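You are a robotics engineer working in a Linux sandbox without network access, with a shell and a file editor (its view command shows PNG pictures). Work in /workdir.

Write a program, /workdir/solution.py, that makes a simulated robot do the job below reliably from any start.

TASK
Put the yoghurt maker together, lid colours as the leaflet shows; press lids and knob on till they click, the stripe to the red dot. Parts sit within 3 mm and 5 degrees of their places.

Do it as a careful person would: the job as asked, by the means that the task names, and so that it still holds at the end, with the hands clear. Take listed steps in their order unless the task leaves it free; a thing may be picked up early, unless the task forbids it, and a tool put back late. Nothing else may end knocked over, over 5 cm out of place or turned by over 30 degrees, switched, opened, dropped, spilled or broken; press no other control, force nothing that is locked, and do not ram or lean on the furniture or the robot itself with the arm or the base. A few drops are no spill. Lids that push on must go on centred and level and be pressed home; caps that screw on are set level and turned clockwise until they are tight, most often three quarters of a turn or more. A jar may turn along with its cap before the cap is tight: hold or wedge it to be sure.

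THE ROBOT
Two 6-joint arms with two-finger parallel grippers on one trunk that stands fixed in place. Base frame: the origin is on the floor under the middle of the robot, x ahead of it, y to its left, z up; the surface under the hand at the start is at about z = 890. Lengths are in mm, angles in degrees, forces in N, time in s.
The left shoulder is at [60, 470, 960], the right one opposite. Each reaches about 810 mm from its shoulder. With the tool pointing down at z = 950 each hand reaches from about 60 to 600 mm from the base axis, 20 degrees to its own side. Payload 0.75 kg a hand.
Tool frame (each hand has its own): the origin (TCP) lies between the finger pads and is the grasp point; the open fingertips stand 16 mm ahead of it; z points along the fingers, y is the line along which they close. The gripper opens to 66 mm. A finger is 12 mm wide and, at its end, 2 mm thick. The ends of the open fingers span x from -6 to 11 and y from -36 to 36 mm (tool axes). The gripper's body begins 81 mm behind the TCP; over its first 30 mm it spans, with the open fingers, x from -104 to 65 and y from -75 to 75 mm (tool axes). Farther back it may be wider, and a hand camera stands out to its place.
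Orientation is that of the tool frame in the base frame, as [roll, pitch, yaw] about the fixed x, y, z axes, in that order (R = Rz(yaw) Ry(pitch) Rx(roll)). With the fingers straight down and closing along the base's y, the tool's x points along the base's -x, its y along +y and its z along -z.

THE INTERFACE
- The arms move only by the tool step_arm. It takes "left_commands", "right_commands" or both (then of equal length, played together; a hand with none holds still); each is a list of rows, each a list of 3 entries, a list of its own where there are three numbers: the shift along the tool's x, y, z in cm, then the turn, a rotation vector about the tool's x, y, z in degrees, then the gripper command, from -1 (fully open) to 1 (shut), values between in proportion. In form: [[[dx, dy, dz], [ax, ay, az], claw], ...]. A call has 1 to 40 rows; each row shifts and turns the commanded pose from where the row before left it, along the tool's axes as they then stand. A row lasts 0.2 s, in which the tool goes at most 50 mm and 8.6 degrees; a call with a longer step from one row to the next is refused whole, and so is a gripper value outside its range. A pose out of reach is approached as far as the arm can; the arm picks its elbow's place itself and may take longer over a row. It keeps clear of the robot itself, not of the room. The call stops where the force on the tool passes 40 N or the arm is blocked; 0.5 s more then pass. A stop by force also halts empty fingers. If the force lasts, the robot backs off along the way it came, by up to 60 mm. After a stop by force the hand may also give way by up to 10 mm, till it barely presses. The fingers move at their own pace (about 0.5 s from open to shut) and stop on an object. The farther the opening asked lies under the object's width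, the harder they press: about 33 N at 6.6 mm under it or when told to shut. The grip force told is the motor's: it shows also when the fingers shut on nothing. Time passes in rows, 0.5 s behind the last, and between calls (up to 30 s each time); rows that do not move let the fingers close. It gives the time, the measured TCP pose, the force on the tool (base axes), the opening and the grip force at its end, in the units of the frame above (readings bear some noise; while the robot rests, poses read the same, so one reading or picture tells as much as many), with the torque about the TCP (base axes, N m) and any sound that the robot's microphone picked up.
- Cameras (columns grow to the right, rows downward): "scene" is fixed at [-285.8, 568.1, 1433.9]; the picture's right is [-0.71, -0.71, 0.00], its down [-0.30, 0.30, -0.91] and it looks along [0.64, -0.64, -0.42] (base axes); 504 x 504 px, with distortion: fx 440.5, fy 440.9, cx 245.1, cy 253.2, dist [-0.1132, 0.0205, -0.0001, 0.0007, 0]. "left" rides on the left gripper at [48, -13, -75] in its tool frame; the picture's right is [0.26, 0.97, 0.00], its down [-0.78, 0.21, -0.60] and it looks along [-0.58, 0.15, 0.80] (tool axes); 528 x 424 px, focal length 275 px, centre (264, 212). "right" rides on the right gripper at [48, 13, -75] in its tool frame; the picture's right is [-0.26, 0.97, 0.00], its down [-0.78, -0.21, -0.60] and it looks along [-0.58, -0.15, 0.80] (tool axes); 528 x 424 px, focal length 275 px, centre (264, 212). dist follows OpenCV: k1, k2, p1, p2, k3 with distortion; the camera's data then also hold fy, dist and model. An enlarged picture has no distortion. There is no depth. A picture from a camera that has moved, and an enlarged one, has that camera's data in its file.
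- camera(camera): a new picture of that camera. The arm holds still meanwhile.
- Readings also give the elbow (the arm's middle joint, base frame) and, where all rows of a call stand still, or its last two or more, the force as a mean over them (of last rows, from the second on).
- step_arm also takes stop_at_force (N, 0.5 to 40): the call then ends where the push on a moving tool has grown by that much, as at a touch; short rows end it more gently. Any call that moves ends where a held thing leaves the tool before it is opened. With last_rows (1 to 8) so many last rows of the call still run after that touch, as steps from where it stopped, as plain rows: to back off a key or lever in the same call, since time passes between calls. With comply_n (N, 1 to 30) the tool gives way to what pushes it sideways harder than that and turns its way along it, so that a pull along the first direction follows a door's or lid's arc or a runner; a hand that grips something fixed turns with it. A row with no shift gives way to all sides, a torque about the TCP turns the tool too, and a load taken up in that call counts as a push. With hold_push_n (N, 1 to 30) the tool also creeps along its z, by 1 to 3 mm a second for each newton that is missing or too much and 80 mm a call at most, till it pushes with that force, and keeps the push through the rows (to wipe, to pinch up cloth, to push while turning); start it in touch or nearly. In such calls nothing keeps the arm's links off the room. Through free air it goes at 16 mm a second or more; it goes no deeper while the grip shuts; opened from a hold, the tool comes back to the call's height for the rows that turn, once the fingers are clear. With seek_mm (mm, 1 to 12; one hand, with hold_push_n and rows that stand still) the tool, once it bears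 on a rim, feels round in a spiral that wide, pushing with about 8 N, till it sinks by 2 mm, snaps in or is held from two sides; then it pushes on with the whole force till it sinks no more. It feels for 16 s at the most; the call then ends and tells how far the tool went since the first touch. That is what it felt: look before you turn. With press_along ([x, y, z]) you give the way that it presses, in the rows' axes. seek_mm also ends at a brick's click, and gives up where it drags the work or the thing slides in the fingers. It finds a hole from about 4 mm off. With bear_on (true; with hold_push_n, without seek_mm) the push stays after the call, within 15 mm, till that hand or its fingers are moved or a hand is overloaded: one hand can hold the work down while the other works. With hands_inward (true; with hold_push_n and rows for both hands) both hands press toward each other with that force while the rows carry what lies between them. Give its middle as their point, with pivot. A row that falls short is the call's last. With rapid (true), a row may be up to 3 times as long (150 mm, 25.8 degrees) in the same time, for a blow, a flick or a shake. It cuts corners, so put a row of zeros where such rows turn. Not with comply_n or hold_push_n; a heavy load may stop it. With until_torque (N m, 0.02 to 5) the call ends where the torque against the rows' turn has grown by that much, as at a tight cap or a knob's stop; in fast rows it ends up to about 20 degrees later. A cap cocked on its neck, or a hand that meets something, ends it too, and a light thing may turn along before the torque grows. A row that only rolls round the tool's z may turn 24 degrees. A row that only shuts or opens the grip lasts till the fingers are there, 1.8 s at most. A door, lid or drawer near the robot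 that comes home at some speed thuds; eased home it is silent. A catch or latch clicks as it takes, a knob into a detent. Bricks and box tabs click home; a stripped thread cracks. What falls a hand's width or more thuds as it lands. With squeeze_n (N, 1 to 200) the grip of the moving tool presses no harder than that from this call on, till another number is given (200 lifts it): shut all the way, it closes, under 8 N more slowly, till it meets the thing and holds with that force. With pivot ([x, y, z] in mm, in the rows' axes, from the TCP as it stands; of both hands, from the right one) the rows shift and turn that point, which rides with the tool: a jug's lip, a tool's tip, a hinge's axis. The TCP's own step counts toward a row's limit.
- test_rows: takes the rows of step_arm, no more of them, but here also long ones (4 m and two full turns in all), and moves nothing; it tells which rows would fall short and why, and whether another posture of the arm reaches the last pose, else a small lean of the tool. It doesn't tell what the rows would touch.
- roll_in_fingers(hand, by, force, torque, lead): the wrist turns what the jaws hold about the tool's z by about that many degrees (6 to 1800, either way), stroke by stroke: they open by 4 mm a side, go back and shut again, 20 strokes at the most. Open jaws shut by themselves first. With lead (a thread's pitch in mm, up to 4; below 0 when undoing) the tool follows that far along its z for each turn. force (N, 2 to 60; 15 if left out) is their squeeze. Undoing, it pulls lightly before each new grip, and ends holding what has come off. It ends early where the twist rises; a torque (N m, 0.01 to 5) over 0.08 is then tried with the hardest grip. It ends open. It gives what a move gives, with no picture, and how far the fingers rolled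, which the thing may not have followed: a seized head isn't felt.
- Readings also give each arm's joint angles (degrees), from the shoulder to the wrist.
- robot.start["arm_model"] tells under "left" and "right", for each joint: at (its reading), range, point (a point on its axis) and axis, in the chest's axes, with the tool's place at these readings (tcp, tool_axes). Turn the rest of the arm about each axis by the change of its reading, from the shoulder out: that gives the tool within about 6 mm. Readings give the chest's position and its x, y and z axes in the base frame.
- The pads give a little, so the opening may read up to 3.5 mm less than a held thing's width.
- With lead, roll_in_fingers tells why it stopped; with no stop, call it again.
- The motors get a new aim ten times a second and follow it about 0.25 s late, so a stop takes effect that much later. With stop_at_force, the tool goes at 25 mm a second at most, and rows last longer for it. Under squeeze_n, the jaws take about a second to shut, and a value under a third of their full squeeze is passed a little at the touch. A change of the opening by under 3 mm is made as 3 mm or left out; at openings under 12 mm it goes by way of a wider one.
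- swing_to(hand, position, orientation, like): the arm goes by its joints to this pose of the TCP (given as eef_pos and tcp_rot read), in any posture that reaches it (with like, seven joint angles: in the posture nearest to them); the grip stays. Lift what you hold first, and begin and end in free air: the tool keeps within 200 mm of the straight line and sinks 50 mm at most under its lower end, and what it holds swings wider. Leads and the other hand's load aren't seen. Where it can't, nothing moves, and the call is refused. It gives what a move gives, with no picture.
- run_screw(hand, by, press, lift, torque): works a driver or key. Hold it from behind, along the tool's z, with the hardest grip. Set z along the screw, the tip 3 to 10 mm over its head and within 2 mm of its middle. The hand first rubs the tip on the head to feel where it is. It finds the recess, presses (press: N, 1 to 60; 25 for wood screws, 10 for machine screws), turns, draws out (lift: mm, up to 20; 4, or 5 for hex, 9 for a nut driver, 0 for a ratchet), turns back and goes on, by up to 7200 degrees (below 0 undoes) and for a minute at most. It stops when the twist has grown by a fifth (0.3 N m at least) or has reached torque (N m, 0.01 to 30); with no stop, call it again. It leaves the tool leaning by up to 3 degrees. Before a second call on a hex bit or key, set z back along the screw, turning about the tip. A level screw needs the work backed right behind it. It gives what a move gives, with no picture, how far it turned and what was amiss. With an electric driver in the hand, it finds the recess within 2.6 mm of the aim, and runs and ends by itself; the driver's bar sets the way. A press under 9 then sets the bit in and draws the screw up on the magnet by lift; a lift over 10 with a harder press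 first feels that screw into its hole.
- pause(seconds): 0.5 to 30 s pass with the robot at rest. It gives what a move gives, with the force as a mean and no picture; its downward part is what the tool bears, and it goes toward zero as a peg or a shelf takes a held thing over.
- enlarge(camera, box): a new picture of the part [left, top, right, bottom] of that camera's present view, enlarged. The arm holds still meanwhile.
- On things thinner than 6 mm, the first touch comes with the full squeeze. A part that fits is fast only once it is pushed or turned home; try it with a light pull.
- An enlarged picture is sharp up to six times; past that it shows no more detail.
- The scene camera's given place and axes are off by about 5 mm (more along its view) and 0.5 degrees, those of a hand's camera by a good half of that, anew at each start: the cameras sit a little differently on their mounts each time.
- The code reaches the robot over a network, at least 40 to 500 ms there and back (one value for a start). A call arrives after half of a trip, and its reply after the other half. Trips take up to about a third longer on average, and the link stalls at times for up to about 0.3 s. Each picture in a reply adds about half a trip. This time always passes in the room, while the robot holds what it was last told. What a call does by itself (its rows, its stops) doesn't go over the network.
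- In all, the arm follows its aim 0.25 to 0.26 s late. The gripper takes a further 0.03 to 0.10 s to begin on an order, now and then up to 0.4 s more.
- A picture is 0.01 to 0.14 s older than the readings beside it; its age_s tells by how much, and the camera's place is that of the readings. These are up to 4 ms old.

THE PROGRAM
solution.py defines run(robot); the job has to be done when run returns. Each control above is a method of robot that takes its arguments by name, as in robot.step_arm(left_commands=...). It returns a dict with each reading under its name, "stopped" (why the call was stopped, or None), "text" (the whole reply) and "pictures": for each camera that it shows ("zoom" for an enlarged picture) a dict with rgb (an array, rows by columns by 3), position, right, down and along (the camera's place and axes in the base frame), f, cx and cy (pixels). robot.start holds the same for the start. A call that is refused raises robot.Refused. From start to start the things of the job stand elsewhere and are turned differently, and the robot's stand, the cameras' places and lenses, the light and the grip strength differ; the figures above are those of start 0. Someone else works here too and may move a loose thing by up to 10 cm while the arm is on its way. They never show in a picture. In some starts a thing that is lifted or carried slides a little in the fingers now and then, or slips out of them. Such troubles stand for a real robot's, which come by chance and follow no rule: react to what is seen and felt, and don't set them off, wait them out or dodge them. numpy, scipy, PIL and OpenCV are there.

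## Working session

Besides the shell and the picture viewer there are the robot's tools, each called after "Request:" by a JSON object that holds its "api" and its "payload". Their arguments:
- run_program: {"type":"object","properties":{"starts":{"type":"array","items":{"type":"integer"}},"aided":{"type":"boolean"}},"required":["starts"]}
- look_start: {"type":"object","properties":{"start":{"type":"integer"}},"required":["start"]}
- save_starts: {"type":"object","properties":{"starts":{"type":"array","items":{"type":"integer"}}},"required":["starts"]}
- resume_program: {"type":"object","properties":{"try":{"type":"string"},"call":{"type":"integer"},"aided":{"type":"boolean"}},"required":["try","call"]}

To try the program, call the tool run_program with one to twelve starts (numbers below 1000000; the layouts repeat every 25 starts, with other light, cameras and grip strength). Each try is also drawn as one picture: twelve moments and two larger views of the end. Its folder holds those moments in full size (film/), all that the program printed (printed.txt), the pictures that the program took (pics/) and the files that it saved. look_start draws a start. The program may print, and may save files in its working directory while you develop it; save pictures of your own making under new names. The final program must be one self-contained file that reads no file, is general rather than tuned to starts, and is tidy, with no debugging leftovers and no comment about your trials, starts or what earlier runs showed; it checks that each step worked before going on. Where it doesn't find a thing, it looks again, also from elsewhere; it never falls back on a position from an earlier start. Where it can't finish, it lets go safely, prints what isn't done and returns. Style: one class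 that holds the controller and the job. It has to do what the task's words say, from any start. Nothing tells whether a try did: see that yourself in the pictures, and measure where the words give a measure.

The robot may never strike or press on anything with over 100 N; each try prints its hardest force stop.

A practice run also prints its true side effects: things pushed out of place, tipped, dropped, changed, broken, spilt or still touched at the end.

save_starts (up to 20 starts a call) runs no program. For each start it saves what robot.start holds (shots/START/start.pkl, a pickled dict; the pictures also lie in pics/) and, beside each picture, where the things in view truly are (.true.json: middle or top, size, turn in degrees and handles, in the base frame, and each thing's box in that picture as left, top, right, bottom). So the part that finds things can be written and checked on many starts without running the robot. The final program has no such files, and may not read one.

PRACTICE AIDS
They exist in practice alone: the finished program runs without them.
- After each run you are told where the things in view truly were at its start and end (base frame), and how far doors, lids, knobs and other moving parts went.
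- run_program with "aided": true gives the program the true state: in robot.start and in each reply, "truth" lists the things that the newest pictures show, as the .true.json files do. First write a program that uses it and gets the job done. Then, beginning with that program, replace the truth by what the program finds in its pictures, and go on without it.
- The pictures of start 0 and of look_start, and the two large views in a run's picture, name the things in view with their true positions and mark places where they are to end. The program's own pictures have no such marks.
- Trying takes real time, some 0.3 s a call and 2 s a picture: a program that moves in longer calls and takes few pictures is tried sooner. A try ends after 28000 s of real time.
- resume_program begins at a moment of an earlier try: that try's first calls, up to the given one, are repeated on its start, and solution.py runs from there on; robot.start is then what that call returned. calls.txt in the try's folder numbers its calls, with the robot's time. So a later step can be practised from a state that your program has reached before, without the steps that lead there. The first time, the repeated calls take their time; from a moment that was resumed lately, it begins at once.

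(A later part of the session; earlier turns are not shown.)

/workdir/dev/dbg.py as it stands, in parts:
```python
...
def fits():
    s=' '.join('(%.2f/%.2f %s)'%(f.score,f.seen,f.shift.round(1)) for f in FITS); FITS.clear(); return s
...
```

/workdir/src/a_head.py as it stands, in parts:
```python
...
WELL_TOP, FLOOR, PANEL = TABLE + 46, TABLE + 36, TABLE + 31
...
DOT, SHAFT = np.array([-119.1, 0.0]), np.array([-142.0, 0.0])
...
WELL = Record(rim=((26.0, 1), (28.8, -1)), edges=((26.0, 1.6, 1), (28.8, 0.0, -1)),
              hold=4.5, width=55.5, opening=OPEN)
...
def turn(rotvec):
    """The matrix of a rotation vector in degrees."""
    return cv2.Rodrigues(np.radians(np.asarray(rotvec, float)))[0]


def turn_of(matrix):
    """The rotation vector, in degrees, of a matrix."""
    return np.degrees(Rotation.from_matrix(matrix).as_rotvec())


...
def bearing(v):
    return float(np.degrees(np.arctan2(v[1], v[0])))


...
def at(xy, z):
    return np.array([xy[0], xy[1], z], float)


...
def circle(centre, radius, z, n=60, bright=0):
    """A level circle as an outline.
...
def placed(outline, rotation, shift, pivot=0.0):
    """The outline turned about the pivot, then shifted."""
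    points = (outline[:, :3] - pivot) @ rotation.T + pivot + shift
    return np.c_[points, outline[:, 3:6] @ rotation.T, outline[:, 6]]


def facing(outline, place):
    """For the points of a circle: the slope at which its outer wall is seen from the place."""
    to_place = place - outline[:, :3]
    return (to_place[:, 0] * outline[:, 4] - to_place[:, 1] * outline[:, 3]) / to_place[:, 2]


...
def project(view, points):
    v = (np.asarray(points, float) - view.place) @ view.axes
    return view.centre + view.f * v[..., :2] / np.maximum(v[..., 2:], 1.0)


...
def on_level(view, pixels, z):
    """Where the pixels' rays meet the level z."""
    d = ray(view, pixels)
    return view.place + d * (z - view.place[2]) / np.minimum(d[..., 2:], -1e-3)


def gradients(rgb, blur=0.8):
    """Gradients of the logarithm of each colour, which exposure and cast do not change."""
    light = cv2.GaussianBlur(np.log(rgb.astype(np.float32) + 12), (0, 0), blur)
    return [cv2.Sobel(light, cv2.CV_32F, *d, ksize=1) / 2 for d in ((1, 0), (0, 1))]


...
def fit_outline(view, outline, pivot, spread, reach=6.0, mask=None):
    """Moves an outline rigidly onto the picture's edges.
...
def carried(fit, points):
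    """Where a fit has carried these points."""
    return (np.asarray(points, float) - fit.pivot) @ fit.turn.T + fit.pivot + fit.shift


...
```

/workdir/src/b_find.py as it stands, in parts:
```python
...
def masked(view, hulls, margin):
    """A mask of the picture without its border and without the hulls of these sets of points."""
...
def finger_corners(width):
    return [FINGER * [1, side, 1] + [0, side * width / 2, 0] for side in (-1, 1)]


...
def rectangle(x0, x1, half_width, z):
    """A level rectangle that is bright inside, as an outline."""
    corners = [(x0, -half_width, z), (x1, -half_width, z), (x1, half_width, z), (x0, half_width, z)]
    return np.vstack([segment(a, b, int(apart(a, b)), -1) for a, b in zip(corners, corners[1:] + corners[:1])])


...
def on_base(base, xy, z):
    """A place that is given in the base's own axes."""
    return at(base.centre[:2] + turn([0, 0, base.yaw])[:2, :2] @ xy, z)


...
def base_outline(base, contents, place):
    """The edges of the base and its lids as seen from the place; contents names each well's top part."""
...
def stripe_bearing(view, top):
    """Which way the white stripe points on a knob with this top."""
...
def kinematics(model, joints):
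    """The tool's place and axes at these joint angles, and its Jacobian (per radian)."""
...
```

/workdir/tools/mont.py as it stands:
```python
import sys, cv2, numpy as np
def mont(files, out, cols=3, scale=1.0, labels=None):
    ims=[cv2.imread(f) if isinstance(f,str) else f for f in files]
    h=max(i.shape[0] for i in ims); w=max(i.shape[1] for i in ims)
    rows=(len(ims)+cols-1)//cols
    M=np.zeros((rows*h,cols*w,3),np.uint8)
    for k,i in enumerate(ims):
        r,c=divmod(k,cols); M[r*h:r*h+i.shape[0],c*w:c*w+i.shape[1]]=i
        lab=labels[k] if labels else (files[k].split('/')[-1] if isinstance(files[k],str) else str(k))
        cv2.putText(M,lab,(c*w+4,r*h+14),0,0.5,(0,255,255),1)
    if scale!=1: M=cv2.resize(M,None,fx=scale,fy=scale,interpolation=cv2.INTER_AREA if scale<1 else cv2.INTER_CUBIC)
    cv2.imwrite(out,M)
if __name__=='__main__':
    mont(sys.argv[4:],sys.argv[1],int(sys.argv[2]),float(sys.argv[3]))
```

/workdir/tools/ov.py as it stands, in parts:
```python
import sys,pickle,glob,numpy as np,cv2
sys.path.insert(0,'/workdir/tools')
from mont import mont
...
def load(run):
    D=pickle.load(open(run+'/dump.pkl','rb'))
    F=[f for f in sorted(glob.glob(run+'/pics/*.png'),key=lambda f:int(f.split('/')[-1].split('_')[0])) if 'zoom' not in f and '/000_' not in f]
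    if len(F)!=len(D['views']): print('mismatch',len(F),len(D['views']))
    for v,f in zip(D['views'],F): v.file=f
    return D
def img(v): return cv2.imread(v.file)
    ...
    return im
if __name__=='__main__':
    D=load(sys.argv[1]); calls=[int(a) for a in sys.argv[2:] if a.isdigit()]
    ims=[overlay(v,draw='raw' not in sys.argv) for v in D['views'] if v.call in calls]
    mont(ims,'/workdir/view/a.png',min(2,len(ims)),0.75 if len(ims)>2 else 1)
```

```bash
cd /workdir; for r in 018_start0 018_start1; do echo $r; sed -n '/== the knob/,$p' runs/$r/log.txt | cut -c1-260; done
```

```text
018_start0
[48 96] == the knob
[60 113] survey right {'orange': [(384, -266, 0.85)], 'blue': [(468, -462, 0.85)], 'green': [(366, -428, 0.81)], 'black': [(384, -351, 0.8)], 'jar': [(544, -461, 0.72), (545, -266, 0.71), (465, -266, 0.7), (637, -438, 0.66), (625, -266, 0.65), (545, -351, 0.61
[63 124]  measure knob True [ 460.77 -361.97  918.33] d [-0.23 -1.97 -0.17] (0.59/1.00 [-1.2 -4.  -0.2]) 
[68 138]  measure knob True [ 458.58 -362.02  927.53] d [-2.19 -0.05  9.2 ] (0.46/1.00 [-2.2  1.9  9.2]) 
[70 140]  measure knob True [ 455.86 -362.93  931.42] d [-2.72 -0.91  3.89] (0.51/1.00 [-1.7 -0.9  3.9]) 
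[74 147]  hover [ 455.86 -362.93  922.42] calls 3 miss [-0.21 -0.25] h 22.8 tilt 0 
[75 150]  lower calls 1 above 0.3 miss [-0.11 -0.12] F [-7.8, -2.0, 0.9]
[76 152]  grip 0.0 moved [ 0.09  0.22 -0.2 ]
[76 152] !! SETBACK RuntimeError: the fingers shut to 0.0 mm
[83 169]  measure knob True [ 460.17 -362.27  924.38] d [ 4.31  0.66 -7.05] (0.57/1.00 [-0.7 -3.3 -7. ]) 
[88 184]  measure knob True [ 458.75 -361.6   927.55] d [-1.42  0.68  3.17] (0.48/1.00 [ 0.6 -1.3  3.2]) 
[90 186]  measure knob True [ 455.76 -362.51  931.13] d [-2.98 -0.91  3.58] (0.49/1.00 [-2.   0.1  3.6]) 
[93 191]  hover [ 455.76 -362.51  922.13] calls 2 miss [0.28 0.28] h 21.4 tilt 0 
[95 195]  lower calls 2 above 0.5 miss [ 1.02 -0.12] F [-4.0, -0.4, 2.8]
[96 197]  grip 0.0 moved [ 0.09  0.12 -0.1 ]
[96 197] !! SETBACK RuntimeError: the fingers shut to 0.0 mm
[103 215]  measure knob True [ 460.39 -360.71  922.03] d [ 4.63  1.8  -9.1 ] (0.61/1.00 [-0.4 -3.2 -9.1]) 
[108 229]  measure knob True [ 458.25 -360.23  928.8 ] d [-2.14  0.48  6.77] (0.47/1.00 [-0.1 -3.5  6.8]) 
[110 231]  measure knob True [ 455.49 -360.94  931.82] d [-2.76 -0.71  3.02] (0.51/1.00 [-1.8  0.3  3. ]) 
[114 238]  hover [ 455.49 -360.94  922.82] calls 3 miss [ 0.24 -0.38] h 22.8 tilt 0 
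[115 240]  lower calls 1 above -1.1 miss [ 0.58 -0.27] F [-8.5, -2.1, 0.2]
[116 242]  grip 10.9 moved [ 0.31 -0.42  0.  ]
[117 244]   TEXT step_arm ['stopped in row 4 (right hand): the held thing left the tool; the commanded pose is now the measured one']
[117 244] !! SETBACK RuntimeError: the right arm stopped: stopped in row 4 (right hand): the held thing left the tool; the commanded pose is now the measured one
[133 275] survey right {'blue': [(468, -462, 0.89)], 'orange': [(384, -266, 0.85)], 'black': [(385, -351, 0.83)], 'green': [(365, -427, 0.82)], 'jar': [(545, -351, 0.72), (465, -266, 0.63), (545, -265, 0.61), (625, -351, 0.56), (625, -266, 0.54), (544, -461, 0
[136 285]  measure knob True [ 459.31 -357.01  916.96] d [ 0.31 -1.01 -1.54] (0.61/1.00 [-1.7 -3.  -1.5]) 
[141 300]  measure knob True [ 457.76 -357.02  926.3 ] d [-1.55 -0.01  9.34] (0.46/1.00 [-3.6  4.   9.3]) 
[143 302]  measure knob False [ 457.76 -357.02  926.3 ] d [0. 0. 0.] (0.41/1.00 [-0.   0.1  1.8]) 
[143 302] !! SETBACK RuntimeError: the part is not where it was seen
[156 327] survey right {'orange': [(385, -267, 0.89)], 'blue': [(468, -463, 0.85)], 'black': [(385, -352, 0.81)], 'green': [(366, -428, 0.8)], 'jar': [(625, -351, 0.63), (545, -266, 0.58), (544, -351, 0.57), (466, -266, 0.53), (638, -438, 0.5), (625, -266, 0.5
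[159 337]  measure knob True [ 459.31 -357.09  917.44] d [ 0.31 -1.09 -1.06] (0.60/1.00 [-1.7 -3.1 -1.1]) 
[164 352]  measure knob True [ 458.26 -357.19  924.44] d [-1.05 -0.1   7.  ] (0.51/1.00 [-2.1  2.9  7. ]) 
[166 354]  measure knob True [ 454.56 -357.77  930.48] d [-3.7  -0.58  6.04] (0.47/1.00 [-2.7  0.4  6. ]) 
[170 361]  hover [ 454.56 -357.77  921.48] calls 3 miss [ 0.27 -0.24] h 22.3 tilt 0 
[171 363]  lower calls 1 above 0.7 miss [ 0.2  -0.39] F [-3.2, -1.3, 3.4]
[172 365]  grip 10.9 moved [ 0.17  0.41 -1.  ]
[176 373]  load [0.19 1.1  6.48] d [-2.68  1.1   3.8 ] at [ 306.6  -105.89 1037.92] (0.45/0.54 [ 2.6  1.2 -3.8]) 
[176 373]  base (array([482.91, -54.26, 936.  ]), 2.4, array([-0., -0.])) (0.54/0.22 [4.7 2.2 0. ]) ('TRUE', array([477.98, -54.95]), 2.0)
[177 375]   TEXT step_arm ['heard: thud', 'stopped in row 4 (right hand): the held thing left the tool; the commanded pose is now the measured one']
[177 375] !! SETBACK RuntimeError: the right arm stopped: stopped in row 4 (right hand): the held thing left the tool; the commanded pose is now the measured one
[180 387] == the cover
[182 391]  measure cover True [548.62 247.36 999.67] d [ 0.62  0.36 -3.33] (0.66/1.00 [ 0.6 -0.6 -3.3]) TRUE ker cover [552.0, 242.0] yaw -85.0 tilt 0 z [894.0, 1003.0]
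[184 393]  measure cover True [548.75 247.14 998.65] d [ 0.12 -0.21 -1.02] (0.65/1.00 [ 0.1 -0.2 -1. ]) TRUE ker cover [552.0, 242.0] yaw -85.0 tilt 0 z [894.0, 1003.0]
[186 396]  hover [548.75 247.14 987.65] calls 1 miss [-0.46  0.62] h 23.2 tilt 48 
[188 401]  lower calls 2 above 1.4 miss [-1.54 -0.2 ] F [0.7, 0.4, 5.5]
[189 402]  grip 32.8 moved [ 0.29 -0.23 -0.09]
[194 412]  load [10.08  0.65  8.44] d [-0.25  0.65  2.33] at [ 442.16  -11.13 1120.26] (0.75/0.80 [ 0.1 -1.7 -1.8]) TRUE ker cover [441.0, -14.0] yaw -111.0 tilt 1 z [1013.0, 1126.0]
[194 412]  base (array([477.65, -50.15, 936.  ]), 2.7, array([-0.,  0.])) (0.50/0.36 [ 0.1 -0.6  0. ]) ('TRUE', array([477.98, -54.95]), 2.0)
[202 426]  hover [477.65 -50.15 934.  ] calls 8 miss [0.2 0.4] h 13.1 tilt 48 
[203 426]  load [12.4   0.47  9.7 ] d [ 2.32 -0.18  1.26] at [ 478.63  -50.66 1057.14] (0.64/0.80 [ 1.3 -2.1  0.9]) TRUE ker cover [478.0, -54.0] yaw -112.0 tilt 0 z [950.0, 1061.0]
[205 429]  hover [477.65 -50.15 934.  ] calls 2 miss [ 0.13 -0.2 ] h 14.3 tilt 48 
[206 429]  load [12.4   0.47  9.73] d [ 0.   -0.    0.03] at [ 476.25  -49.95 1057.2 ] (0.64/0.80 [ 0. -0. -0.]) TRUE ker cover [476.0, -53.0] yaw -112.0 tilt 1 z [949.0, 1063.0]
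[207 432]  lower calls 1 above 0.2 miss [-0.55 -1.18] F [-16.8, 18.7, -5.8]
[208 432]  release foot [476.71 -51.49 922.74]
[212 438]  base None (0.40/0.71 [ 0.1 -0.8  0. ]) ('TRUE', array([477.98, -54.95]), 2.0)
[212 438]  spot None
[213 444] end cpu 18.528755320000002 None
018_start1
[50 88] == the knob
[62 104] survey right {'blue': [(473, -384, 0.89)], 'orange': [(392, -214, 0.86)], 'green': [(393, -385, 0.84)], 'black': [(393, -300, 0.84)], 'jar': [(633, -384, 0.55), (558, -402, 0.55), (553, -214, 0.54), (473, -214, 0.52), (633, -213, 0.5), (634, -298, 0.4
[65 113]  measure knob True [ 473.4  -297.64  916.31] d [ 0.4   1.36 -2.19] (0.66/1.00 [-0.6 -0.6 -2.2]) 
[69 125]  measure knob True [ 471.99 -297.44  924.23] d [-1.41  0.2   7.92] (0.58/1.00 [ 0.6 -3.8  7.9]) 
[71 127]  measure knob True [ 471.63 -296.93  924.93] d [-0.36  0.51  0.7 ] (0.52/1.00 [ 1.6 -2.5  0.7]) 
[74 131]  hover [ 471.63 -296.93  915.93] calls 2 miss [0.06 0.24] h 21.3 tilt 0 
[75 134]  lower calls 1 above 0.0 miss [0.53 0.33] F [-2.5, -1.3, 3.0]
[76 135]  grip 10.8 moved [ 0.1  0.2 -0.1]
[80 143]  load [ 4.01  1.58 -0.39] d [ 0.77  1.58 -3.3 ] at [ 291.16  -99.37 1039.97] (0.40/0.52 [-0.9  1.5  3.3]) 
[80 143]  base (array([467.2 , -40.98, 936.  ]), 4.3, array([-0., -0.])) (0.58/0.21 [4.5 1.3 0. ]) ('TRUE', array([454.93, -42.91]), 4.0)
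[82 144]  load [-2.84 -0.29 12.06] d [-6.85 -1.87 12.45] at [ 266.18 -101.37 1034.56] (0.53/0.50 [  7.   -1.  -12.5]) 
[82 144]  base (array([468.15, -40.89, 936.  ]), 4.3, array([-0., -0.])) (0.55/0.25 [5.4 1.4 0. ]) ('TRUE', array([454.93, -42.91]), 4.0)
[84 146]  load [-2.95 -0.33 12.56] d [-0.11 -0.04  0.5 ] at [ 334.19  -97.42 1033.22] (0.53/0.50 [ 0.1 -0.  -0.5]) 
[84 146]  base (array([464.63, -40.67, 936.  ]), 4.4, array([-0., -0.])) (0.55/0.21 [1.9 1.6 0. ]) ('TRUE', array([454.93, -42.91]), 4.0)
[90 156]  hover [323.04 -51.53 929.  ] calls 6 miss [-0.09  0.25] h 11.8 tilt 0 
[91 156]  load [-2.41 -0.25 11.99] d [ 0.54  0.08 -0.57] at [322.81 -51.24 965.61] (0.53/0.50 [-0.6  0.   0.6]) 
[93 160]  lower calls 2 above 3.3 miss [0.02 1.17] F [-9.1, -15.6, -0.7]
[95 161]   press moved [ 0.54 -0.01 -0.54] F [-2.4, -4.7, 11.3] False
[96 163]   TEXT step_arm ['heard: snap']
[96 163]   press moved [ 0.96 -0.39 -7.58] F [3.6, 6.2, 17.7] True
[97 164]   press moved [ 0.86 -0.16 -7.76] F [-3.3, -5.3, -1.1] True
[98 164]  release foot [324.11 -51.23 916.33]
[102 168]  base (array([466.46, -40.88, 936.  ]), 4.4, array([-0., -0.])) (0.51/0.51 [3.7 1.4 0. ]) ('TRUE', array([454.93, -43.91]), 4.0)
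[102 168]  spot None
[104 178] == the cover
[106 183]  measure cover True [ 447.86   69.68 1005.72] d [-15.14 -24.32   2.72] (0.73/1.00 [-0.1  0.7  2.7]) TRUE ker cover [551.0, 273.0] yaw -89.0 tilt 0 z [894.0, 1003.0]
[109 186]  measure cover False [ 447.86   69.68 1005.72] d [0. 0. 0.] (0.31/1.00 [-2.3  1.6  4.9]) (0.40/1.00 [ 4.   0.1 -2.1]) TRUE ker cover [551.0, 273.0] yaw -89.0 tilt 0 z [894.0, 1003.0]
[109 186] !! SETBACK RuntimeError: the part is not where it was seen
[120 200] survey left {'red': [(379, 363, 0.87)], 'purple': [(359, 293, 0.81)], 'yellow': [(381, 184, 0.8)], 'cover': [(549, 275, 0.99), (288, 493, 0.83)]}
[122 204]  measure cover True [549.32 274.12 999.9 ] d [ 0.32 -0.88 -3.1 ] (0.69/1.00 [ 0.3 -0.9 -3.1]) TRUE ker cover [551.0, 273.0] yaw -89.0 tilt 0 z [894.0, 1003.0]
[124 206]  measure cover True [550.31 273.4  998.08] d [ 0.99 -0.72 -1.82] (0.70/1.00 [-0.   0.3 -1.8]) TRUE ker cover [551.0, 273.0] yaw -89.0 tilt 0 z [894.0, 1003.0]
[127 210]  hover [550.31 273.4  987.08] calls 2 miss [-0.68 -0.01] h 23.7 tilt 42 
[128 213]  lower calls 1 above -0.4 miss [-0.05  0.03] F [-8.4, 2.2, -0.3]
[129 214]  grip 32.0 moved [ 0.29 -0.01 -0.41]
[134 224]  load [9.91 0.82 3.18] d [-0.45  0.82  0.13] at [ 420.48    2.35 1123.29] (0.54/0.76 [-0.8 -0.1 -0.4]) TRUE ker cover [420.0, 1.0] yaw -118.0 tilt 1 z [1016.0, 1128.0]
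[134 224]  base (array([455.09, -40.83, 936.  ]), 3.8, array([-0., -0.])) (0.49/0.45 [-0.  -0.7  0. ]) ('TRUE', array([454.93, -43.91]), 4.0)
[136 228]  hover [455.09 -40.83 934.  ] calls 2 miss [-0.3   0.17] h 7.4 tilt 42 
[137 228]  load [9.9  0.81 3.28] d [-0.01 -0.01  0.1 ] at [ 453.86  -40.82 1050.24] (0.52/0.76 [ 0.  -0.  -0.1]) TRUE ker cover [455.0, -42.0] yaw -119.0 tilt 1 z [943.0, 1055.0]
[138 230]  lower calls 1 above -0.2 miss [-1.33 -0.2 ] F [-11.7, 14.7, -3.7]
[139 230]  release foot [453.83 -41.23 922.68]
[143 235]  base None (0.36/0.73 [-0.2 -0.6  0. ]) ('TRUE', array([454.93, -43.91]), 4.0)
[143 235]  spot None
[144 241] end cpu 11.020276628 None
```

View /workdir/runs/018_start0/film.png

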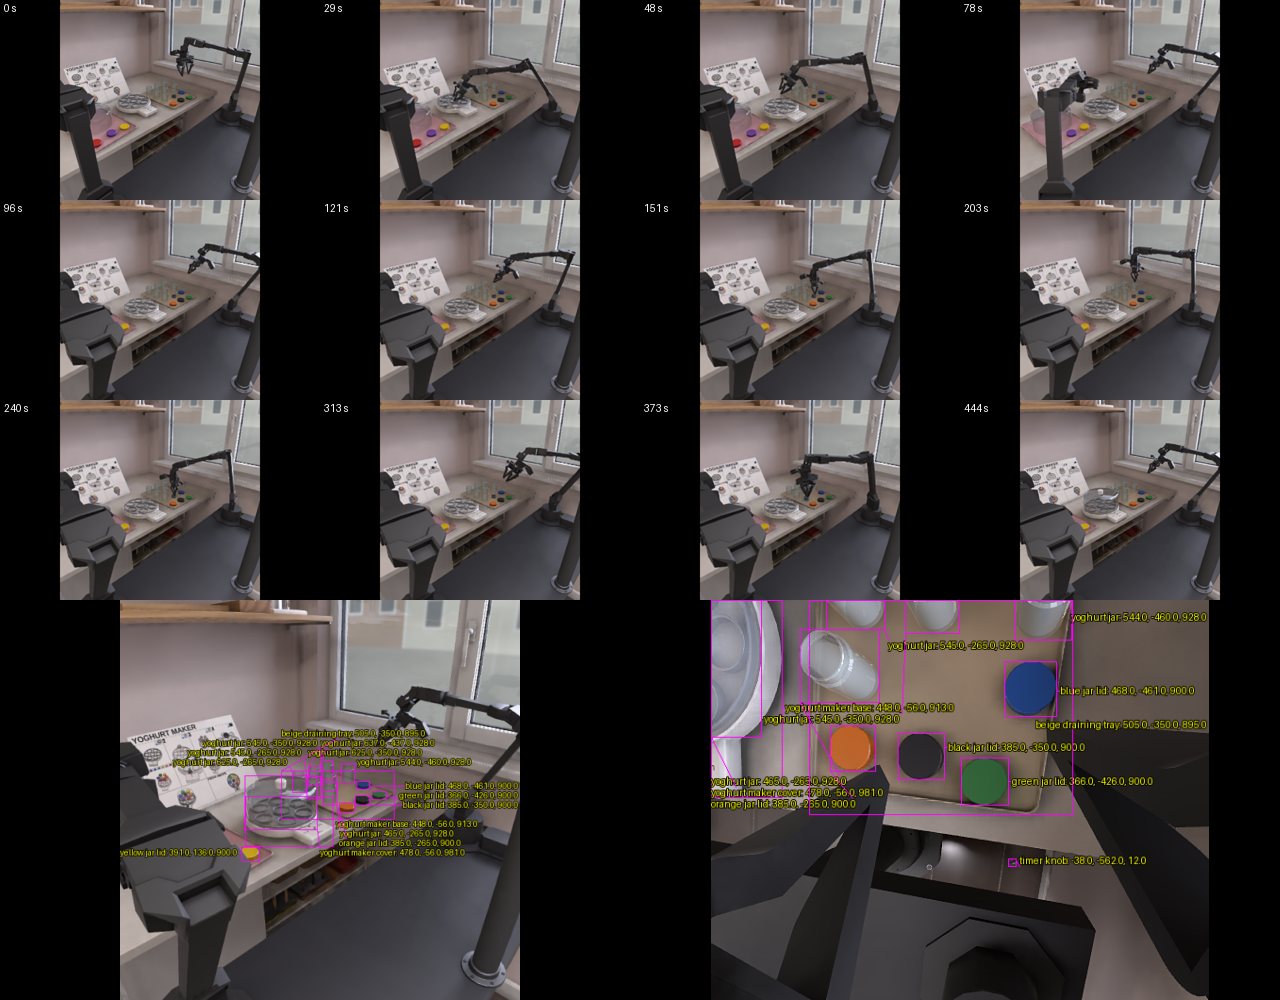

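```bash
cd /workdir; cat > tools/crop.py <<'E'
import sys; sys.path.insert(0,'/workdir/tools')
from ov import *
def crops(run,calls,which=0,size=300,k=0.8,draw=True):
    D=load(run); ims=[]
    for v in D['views']:
        if v.call in calls:
            F=v.fits or [p for w in D['views'] if w.call<v.call and w.fits for p in [w.fits[0]]][-1:]
            p,s,pl,ax=F[min(which,len(F)-1)]
            w=Record(**{**vars(v),'place':pl,'axes':ax}); q=project(w,p); c=(q.max(0)+q.min(0))/2; r=np.ptp(q,axis=0).max()*k; h=size/2
            M=np.array([[r/h,0,c[0]-r],[0,r/h,c[1]-r]])
            im=cv2.warpAffine(img(v),M,(size,size),flags=cv2.INTER_CUBIC|cv2.WARP_INVERSE_MAP)
            if draw and v.fits:
                for x in q[::2]: cv2.circle(im,tuple(((x-c+r)*h/r).round().astype(int)),1,(0,0,255),-1)
            cv2.putText(im,'%d %.2f'%(v.call,s),(30,20),0,0.6,(0,0,255),2); ims.append(im)
    return ims
if __name__=='__main__':
    ims=[]
    for a in sys.argv[1:]:
        run,calls=a.split(':'); ims+=crops('runs/'+run,[int(c) for c in calls.split(',')])
    mont(ims,'view/a.png',5,1)
E
python3 tools/crop.py 018_start0:63,68,70,176 018_start1:65,69,71,80,82,91,94,97,102
```

```text
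(no output)
```

View /workdir/view/a.png

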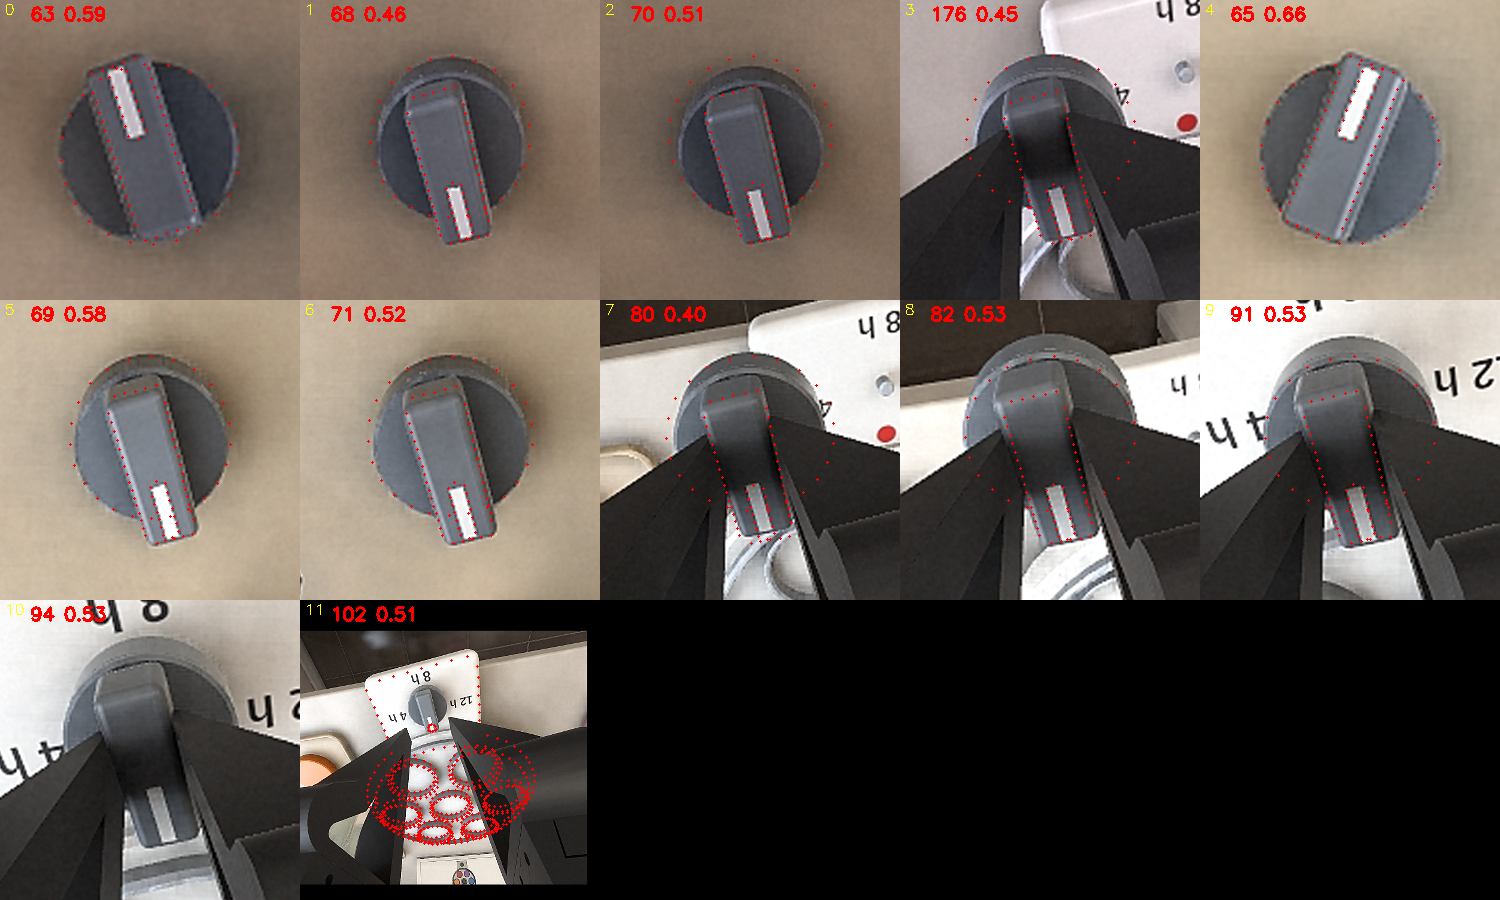

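```bash
cd /workdir; cat > tools/t8.py <<'E'
import sys; sys.path.insert(0,'tools')
from ov import *
from scipy.optimize import minimize
np.set_printoptions(linewidth=250,suppress=True,precision=2)
def views(run,calls):
    D=load(run); A={a.name:a for a in D['arms']}; out=[]
    for v in D['views']:
        if v.call in calls:
            a=A[v.side]; v.rgb=img(v)[...,::-1].copy(); v.gradients=gradients(v.rgb)
            place,axes,_=kinematics(a.model,v.readings+a.offsets); v.tool=place,axes
            v.clear=masked(v,[c@axes.T+place for c in finger_corners(v.width)],3); out.append(v)
    return out
def knob(P,top,yaw,place):
    R,d1,R2,H,s0,s1,w=P
    a=circle(top,R,top[2]-d1,48,1); b=circle(top,R2,top[2]-H,48,1)
    a=a[facing(a,place)<0.0]; b=b[facing(b,place)>=0.0]
    rim=np.vstack([a,b])
    # hidden by the bar
    t=(top[2]-rim[:,2:3])/(place[2]-rim[:,2:3]); q=(rim[:,:3]+t*(place-rim[:,:3])-top)@turn([0,0,yaw])
    rim=rim[(np.abs(q[:,1])>7)|(np.abs(q[:,0])>17)]
    return np.vstack([rim,placed(rectangle(s0,s1,w,0),turn([0,0,yaw]),top)])
if __name__=='__main__':
  V=views('runs/018_start0',(63,68,70,83,88,90,136,141,143))+views('runs/018_start1',(65,69,71))
  for v in V:
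    p=v.fits[0][0][48:80].mean(0); v.top=on_level(v,project(v,v.fits[0][0][-84:].mean(0)),918.); v.yaw=stripe_bearing(v,v.top)
  def ev(P,show=False,sz=0):
    s=0
    for v in V:
        f=fit_outline(v,knob(P,v.top,v.yaw,v.place),v.top,[3,3,sz,0,0,8],4 if show else 1.5); s+=f.score
        if show:
            print(v.call,'%.2f'%f.score,v.top+f.shift,'%.1f'%(v.yaw+turn_of(f.turn)[2]))
            if not sz: v.top=v.top+f.shift; v.yaw+=turn_of(f.turn)[2]
    return s/len(V)
  P=np.array([17.2,14,17.2,24,2,15,1.6]); ev(P,True)
  for it in range(2):
    for i,st in enumerate((.2,.6,.2,.6,.2,.2,.1)):
        c=[P+np.eye(7)[i]*st*k for k in(-2,-1,0,1,2)]; e=[ev(x) for x in c]; P=c[int(np.argmax(e))]
    print(P,max(e))
  ev(P,True); ev(P,True,4)
E
python3 tools/t8.py
```

```text
63 0.69 [ 460.89 -361.22  918.  ] 31.4
68 0.67 [ 463.7  -360.36  918.  ] 33.0
70 0.69 [ 463.67 -360.04  918.  ] 31.5
83 0.70 [ 461.01 -360.45  918.  ] 31.0
88 0.70 [ 463.58 -359.55  918.  ] 31.3
90 0.70 [ 463.77 -359.63  918.  ] 31.8
136 0.70 [ 459.38 -356.42  918.  ] 30.7
141 0.64 [ 462.14 -355.45  918.  ] 32.3
143 0.71 [ 462.35 -355.29  918.  ] 32.2
65 0.79 [ 473.42 -297.47  918.  ] -0.3
69 0.74 [ 475.5  -298.13  918.  ] 1.2
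71 0.75 [ 475.9  -297.84  918.  ] 0.6
[16.8 13.4 17.2 24.6  1.8 14.8  1.4] 0.75182814358211
[16.6 12.8 17.2 25.2  1.8 14.8  1.3] 0.7585014696977964
63 0.82 [ 461.15 -361.21  918.  ] 32.0
68 0.72 [ 463.93 -360.1   918.  ] 32.7
70 0.76 [ 463.94 -360.01  918.  ] 32.2
83 0.74 [ 461.25 -360.31  918.  ] 30.9
88 0.74 [ 463.88 -359.53  918.  ] 32.3
90 0.75 [ 464.06 -359.61  918.  ] 32.7
136 0.82 [ 459.49 -356.52  918.  ] 31.3
141 0.73 [ 462.4  -355.26  918.  ] 32.2
143 0.74 [ 462.59 -355.19  918.  ] 32.6
65 0.78 [ 473.58 -297.44  918.  ] -0.6
69 0.75 [ 475.74 -298.19  918.  ] 1.7
71 0.76 [ 476.11 -297.97  918.  ] 1.4
63 0.82 [ 461.21 -361.14  917.3 ] 32.1
68 0.72 [ 464.33 -359.93  916.9 ] 32.4
70 0.76 [ 464.11 -359.95  917.57] 32.2
83 0.75 [ 461.35 -360.18  916.55] 31.1
88 0.74 [ 464.14 -359.42  917.23] 32.1
90 0.75 [ 464.32 -359.5   917.38] 32.5
136 0.82 [ 459.6  -356.37  916.52] 31.5
141 0.73 [ 462.71 -355.13  917.14] 32.0
143 0.74 [ 462.47 -355.24  918.31] 32.7
65 0.78 [ 473.55 -297.5   918.57] -0.7
69 0.76 [ 475.33 -298.07  919.19] 1.5
71 0.76 [ 475.71 -297.86  919.05] 1.4
```

```bash
cd /workdir; cat > tools/t9.py <<'E'
import sys; sys.path.insert(0,'tools')
from t8 import *
P=[16.7,13,17.2,24.8,1.8,14.8,1.35]
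for run,calls in(('runs/018_start1',(80,82,84,91,94,97,102)),):
  D=load(run); base=D['arms'][0].base; print(base,D['arms'][0].offsets,D['arms'][1].offsets)
  for v in views(run,calls):
    place,axes=v.tool; top=place+axes@[2.6,0,8] if v.call<100 else at((324,-51),945); yaw=bearing(-axes[:,0])
    f=fit_outline(v,knob(P,top,yaw,v.place),top,[4,4,4,0,0,3],10); top=top+f.shift
    print(v.call,'knob %.2f'%f.score,top,'tool',axes.T@(top-place),'yaw %.1f %.1f'%(yaw,turn_of(f.turn)[2]))
    v.clear=v.clear*masked(v,[np.vstack([circle(top,18,top[2]-d,16)[:,:3] for d in(0,25)])],3)
    for sp in([4,4,0,0,0,.1],[4,4,4,0,0,1],[4,4,4,1,1,1]):
        o=base_outline(base,[WELL]*7,v.place); f=fit_outline(v,o,base.centre,sp,10)
        print('    %.2f %d'%(f.score,f.seen*len(o)),carried(f,on_base(base,SHAFT,PANEL)),turn_of(f.turn))
    d=on_base(base,DOT,PANEL); f=fit_outline(v,circle(d,4,PANEL,20,1),d,[5,5,0,0,0,0],10); print('    dot %.2f %.2f'%(f.score,f.seen),on_base(base,SHAFT,PANEL)+f.shift)
E
python3 tools/t9.py; sed -n '1,/== the knob/p' runs/018_start1/log.txt | grep -E 'base|calib' | cut -c1-220;  python3 tools/ov.py runs/018_start1 84 91 137 143
```

```text
namespace(centre=array([462.73, -42.32, 936.  ]), yaw=np.float64(4.394387825741659)) [-0.05  0.75 -1.25  0.86 -1.2   2.16] [ 0.27 -0.1   0.58 -1.02 -0.77 -2.44]
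80 knob 0.86 [ 295.7  -100.49 1031.42] tool [-0.52  0.05  8.1 ] yaw 6.2 0.1
    0.58 272 [325.6  -51.75 921.  ] [-0.   -0.   -0.06]
    0.60 266 [318.37 -52.48 926.52] [-0.   -0.    0.49]
    0.62 266 [318.43 -51.52 925.28] [-1.3  -0.02  0.12]
    dot 0.00 0.00 [321.14 -53.2  921.  ]
82 knob 0.52 [ 267.25 -100.89 1042.67] tool [-3.94  0.13  3.95] yaw 6.5 3.2
    0.55 319 [326.59 -51.57 921.  ] [-0.   -0.   -0.06]
    0.60 315 [321.13 -51.6  925.07] [-0.   -0.    0.15]
    0.61 315 [321.36 -51.3  924.24] [-0.38 -0.14  0.02]
    dot 0.00 0.00 [321.14 -53.2  921.  ]
84 knob 0.85 [ 332.21  -97.27 1037.12] tool [-1.    0.03  8.67] yaw 6.4 -0.4
    0.55 273 [323.06 -51.51 921.  ] [-0. -0. -0.]
    0.65 271 [321.56 -51.88 924.01] [-0.   0.  -0.1]
    0.65 272 [321.52 -51.84 924.34] [-0.4   0.22 -0.14]
    dot 0.91 1.00 [322.82 -50.79 921.  ]
91 knob 0.80 [321.52 -50.88 968.97] tool [-1.2   0.34  8.62] yaw 6.4 -2.1
    0.47 345 [326.31 -50.85 921.  ] [-0.  -0.  -0.1]
    0.54 332 [319.81 -50.8  924.84] [-0.   -0.    0.01]
    0.55 332 [319.92 -50.68 924.17] [-0.16 -0.21 -0.06]
    dot 0.00 0.00 [321.14 -53.2  921.  ]
94 knob 0.61 [325.13 -50.17 953.16] tool [-4.22 -0.01  7.47] yaw 6.4 0.8
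    0.42 364 [327.28 -51.02 921.  ] [-0.   -0.   -0.07]
    0.52 344 [319.51 -50.77 925.05] [-0.   -0.   -0.02]
    0.53 344 [319.67 -50.48 924.37] [-0.38 -0.19 -0.15]
    dot 0.00 0.00 [321.14 -53.2  921.  ]
102 knob 0.83 [322.91 -51.34 944.45] tool [-1.47 -1.7  49.8 ] yaw 6.3 0.3
    0.52 620 [324.87 -51.79 921.  ] [-0.   -0.    0.02]
    0.58 612 [319.77 -51.86 924.59] [-0.    0.    0.15]
    0.58 612 [319.69 -51.82 924.81] [-0.21  0.06  0.12]
    dot 0.00 0.00 [321.14 -53.2  921.  ]
[2 2] == finding the base
[5 14]  base (array([498.5 , -29.8 , 927.61]), 4.5, array([-2.66, -0.45])) (0.93/1.00 [-0.2  0.2  2.6]) (0.64/0.87 [ 0.7  4.4 -8.4]) ('TRUE', array([497.98, -18.95]), 2.0)
[5 14]  calib [-0.28 -0.29  0.25  1.82 -1.38  0.84] [500.18 -21.05 936.  ] lens [ 0.17 -0.24 -2.62]
[7 16]  base (array([501.13, -20.23, 937.1 ]), 3.4, array([0.09, 0.29])) (0.93/1.00 [-0.2  0.3  2.6]) (0.68/0.79 [1.  0.8 1.1]) ('TRUE', array([497.98, -18.95]), 2.0)
[7 16]  calib [-0.08  0.68 -1.09  1.06 -1.29  1.88] [505.16 -17.55 936.  ] lens [ 0.18 -0.25 -2.6 ]
[9 18]  base (array([505.56, -16.67, 936.  ]), 2.7, array([0.26, 0.05])) (0.91/1.00 [-0.2  0.2  2.5]) (0.69/0.53 [ 0.4  0.9 -0. ]) ('TRUE', array([497.98, -18.95]), 2.0)
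[9 18]  calib [-0.04  0.94 -1.53  0.82 -1.11  2.21] [506.27 -16.94 936.  ] lens [ 0.17 -0.24 -2.58]
[11 21]  base (array([505.44, -17.38, 935.19]), 2.6, array([0.08, 0.04])) (0.93/1.00 [-0.2  0.2  2.6]) (0.65/0.76 [-0.8 -0.4 -0.8]) ('TRUE', array([497.98, -18.95]), 2.0)
[11 21]  calib [-0.06  0.77 -1.3   0.9  -1.15  2.17] [505.43 -17.49 936.  ] lens [ 0.18 -0.23 -2.6 ]
[11 21] == drawing the base near
[14 25]  measure base True [505.48 -17.35 936.98] d [0.05 0.15 0.98] (0.56/1.00 [0.1 0.1 1. ]) TRUE aker base [468.0, -20.0] yaw -88.0 tilt 0 z [890.0, 936.0]
[16 26]  measure base True [505.79 -16.26 935.51] d [ 0.31  1.08 -1.47] (0.50/1.00 [ 0.3  1.1 -1.5]) TRUE aker base [468.0, -20.0] yaw -88.0 tilt 0 z [890.0, 936.0]
[21 35]   #NEWPLACE yoghurt maker base [449.0, -47.0, 913.0] -88.0 0
[23 38]   #NEWPLACE yoghurt maker base [426.0, -45.0, 913.0] -86.0 0
[29 46]  base (array([462.99, -41.99, 936.35]), 4.3, array([0.09, 0.12])) (0.92/1.00 [-0.2  0.2  2.7]) (0.67/0.81 [ 0.2 -1.5  0.4]) ('TRUE', array([454.93, -42.91]), 4.0)
[29 46]  calib [-0.05  0.74 -1.22  0.86 -1.21  2.19] [462.94 -42.1  936.  ] lens [ 0.18 -0.24 -2.62]
[31 48]  base (array([462.33, -42.57, 935.86]), 4.4, array([0.17, 0.19])) (0.66/0.79 [-0.6 -0.5 -0.1]) ('TRUE', array([454.93, -42.91]), 4.0)
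[31 48]  calib [-0.05  0.75 -1.25  0.86 -1.2   2.16] [462.73 -42.32 936.  ] lens [ 0.18 -0.24 -2.62]
[31 48] == finding the base
[35 65]  base (array([453.41, -45.47, 943.38]), 5.6, array([-1.82,  2.36])) (0.91/1.00 [1.  0.3 4.1]) (0.58/0.79 [1.6 3.4 7.4]) ('TRUE', array([454.93, -42.91]), 4.0)
[35 65]  calib [ 0.47  0.07  0.17 -1.88 -0.59 -1.49] [456.85 -40.17 936.  ] lens [-0.96 -0.25 -4.09]
[37 68]  base (array([455.93, -40.47, 936.37]), 4.2, array([ 0.23, -0.17])) (0.90/1.00 [1.  0.3 4. ]) (0.62/0.80 [-0.9 -0.3  0.4]) ('TRUE', array([454.93, -42.91]), 4.0)
[37 68]  calib [ 0.32 -0.05  0.45 -1.24 -0.65 -2.18] [455.21 -40.13 936.  ] lens [-0.97 -0.26 -4.07]
[39 70]  base (array([455.81, -39.85, 936.29]), 3.9, array([0.3 , 0.07])) (0.80/1.00 [0.9 0.2 4.3]) (0.63/0.43 [0.6 0.3 0.3]) ('TRUE', array([454.93, -42.91]), 4.0)
[39 70]  calib [ 0.29 -0.09  0.61 -1.04 -0.87 -2.39] [455.36 -40.43 936.  ] lens [-0.96 -0.25 -4.09]
[41 72]  base (array([455.17, -40.01, 935.5 ]), 3.8, array([-0.11,  0.05])) (0.87/1.00 [1.  0.3 4.1]) (0.61/0.81 [-0.2  0.4 -0.5]) ('TRUE', array([454.93, -42.91]), 4.0)
[41 72]  calib [ 0.27 -0.1   0.58 -1.02 -0.77 -2.44] [455.11 -40.15 936.  ] lens [-0.97 -0.26 -4.08]
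```

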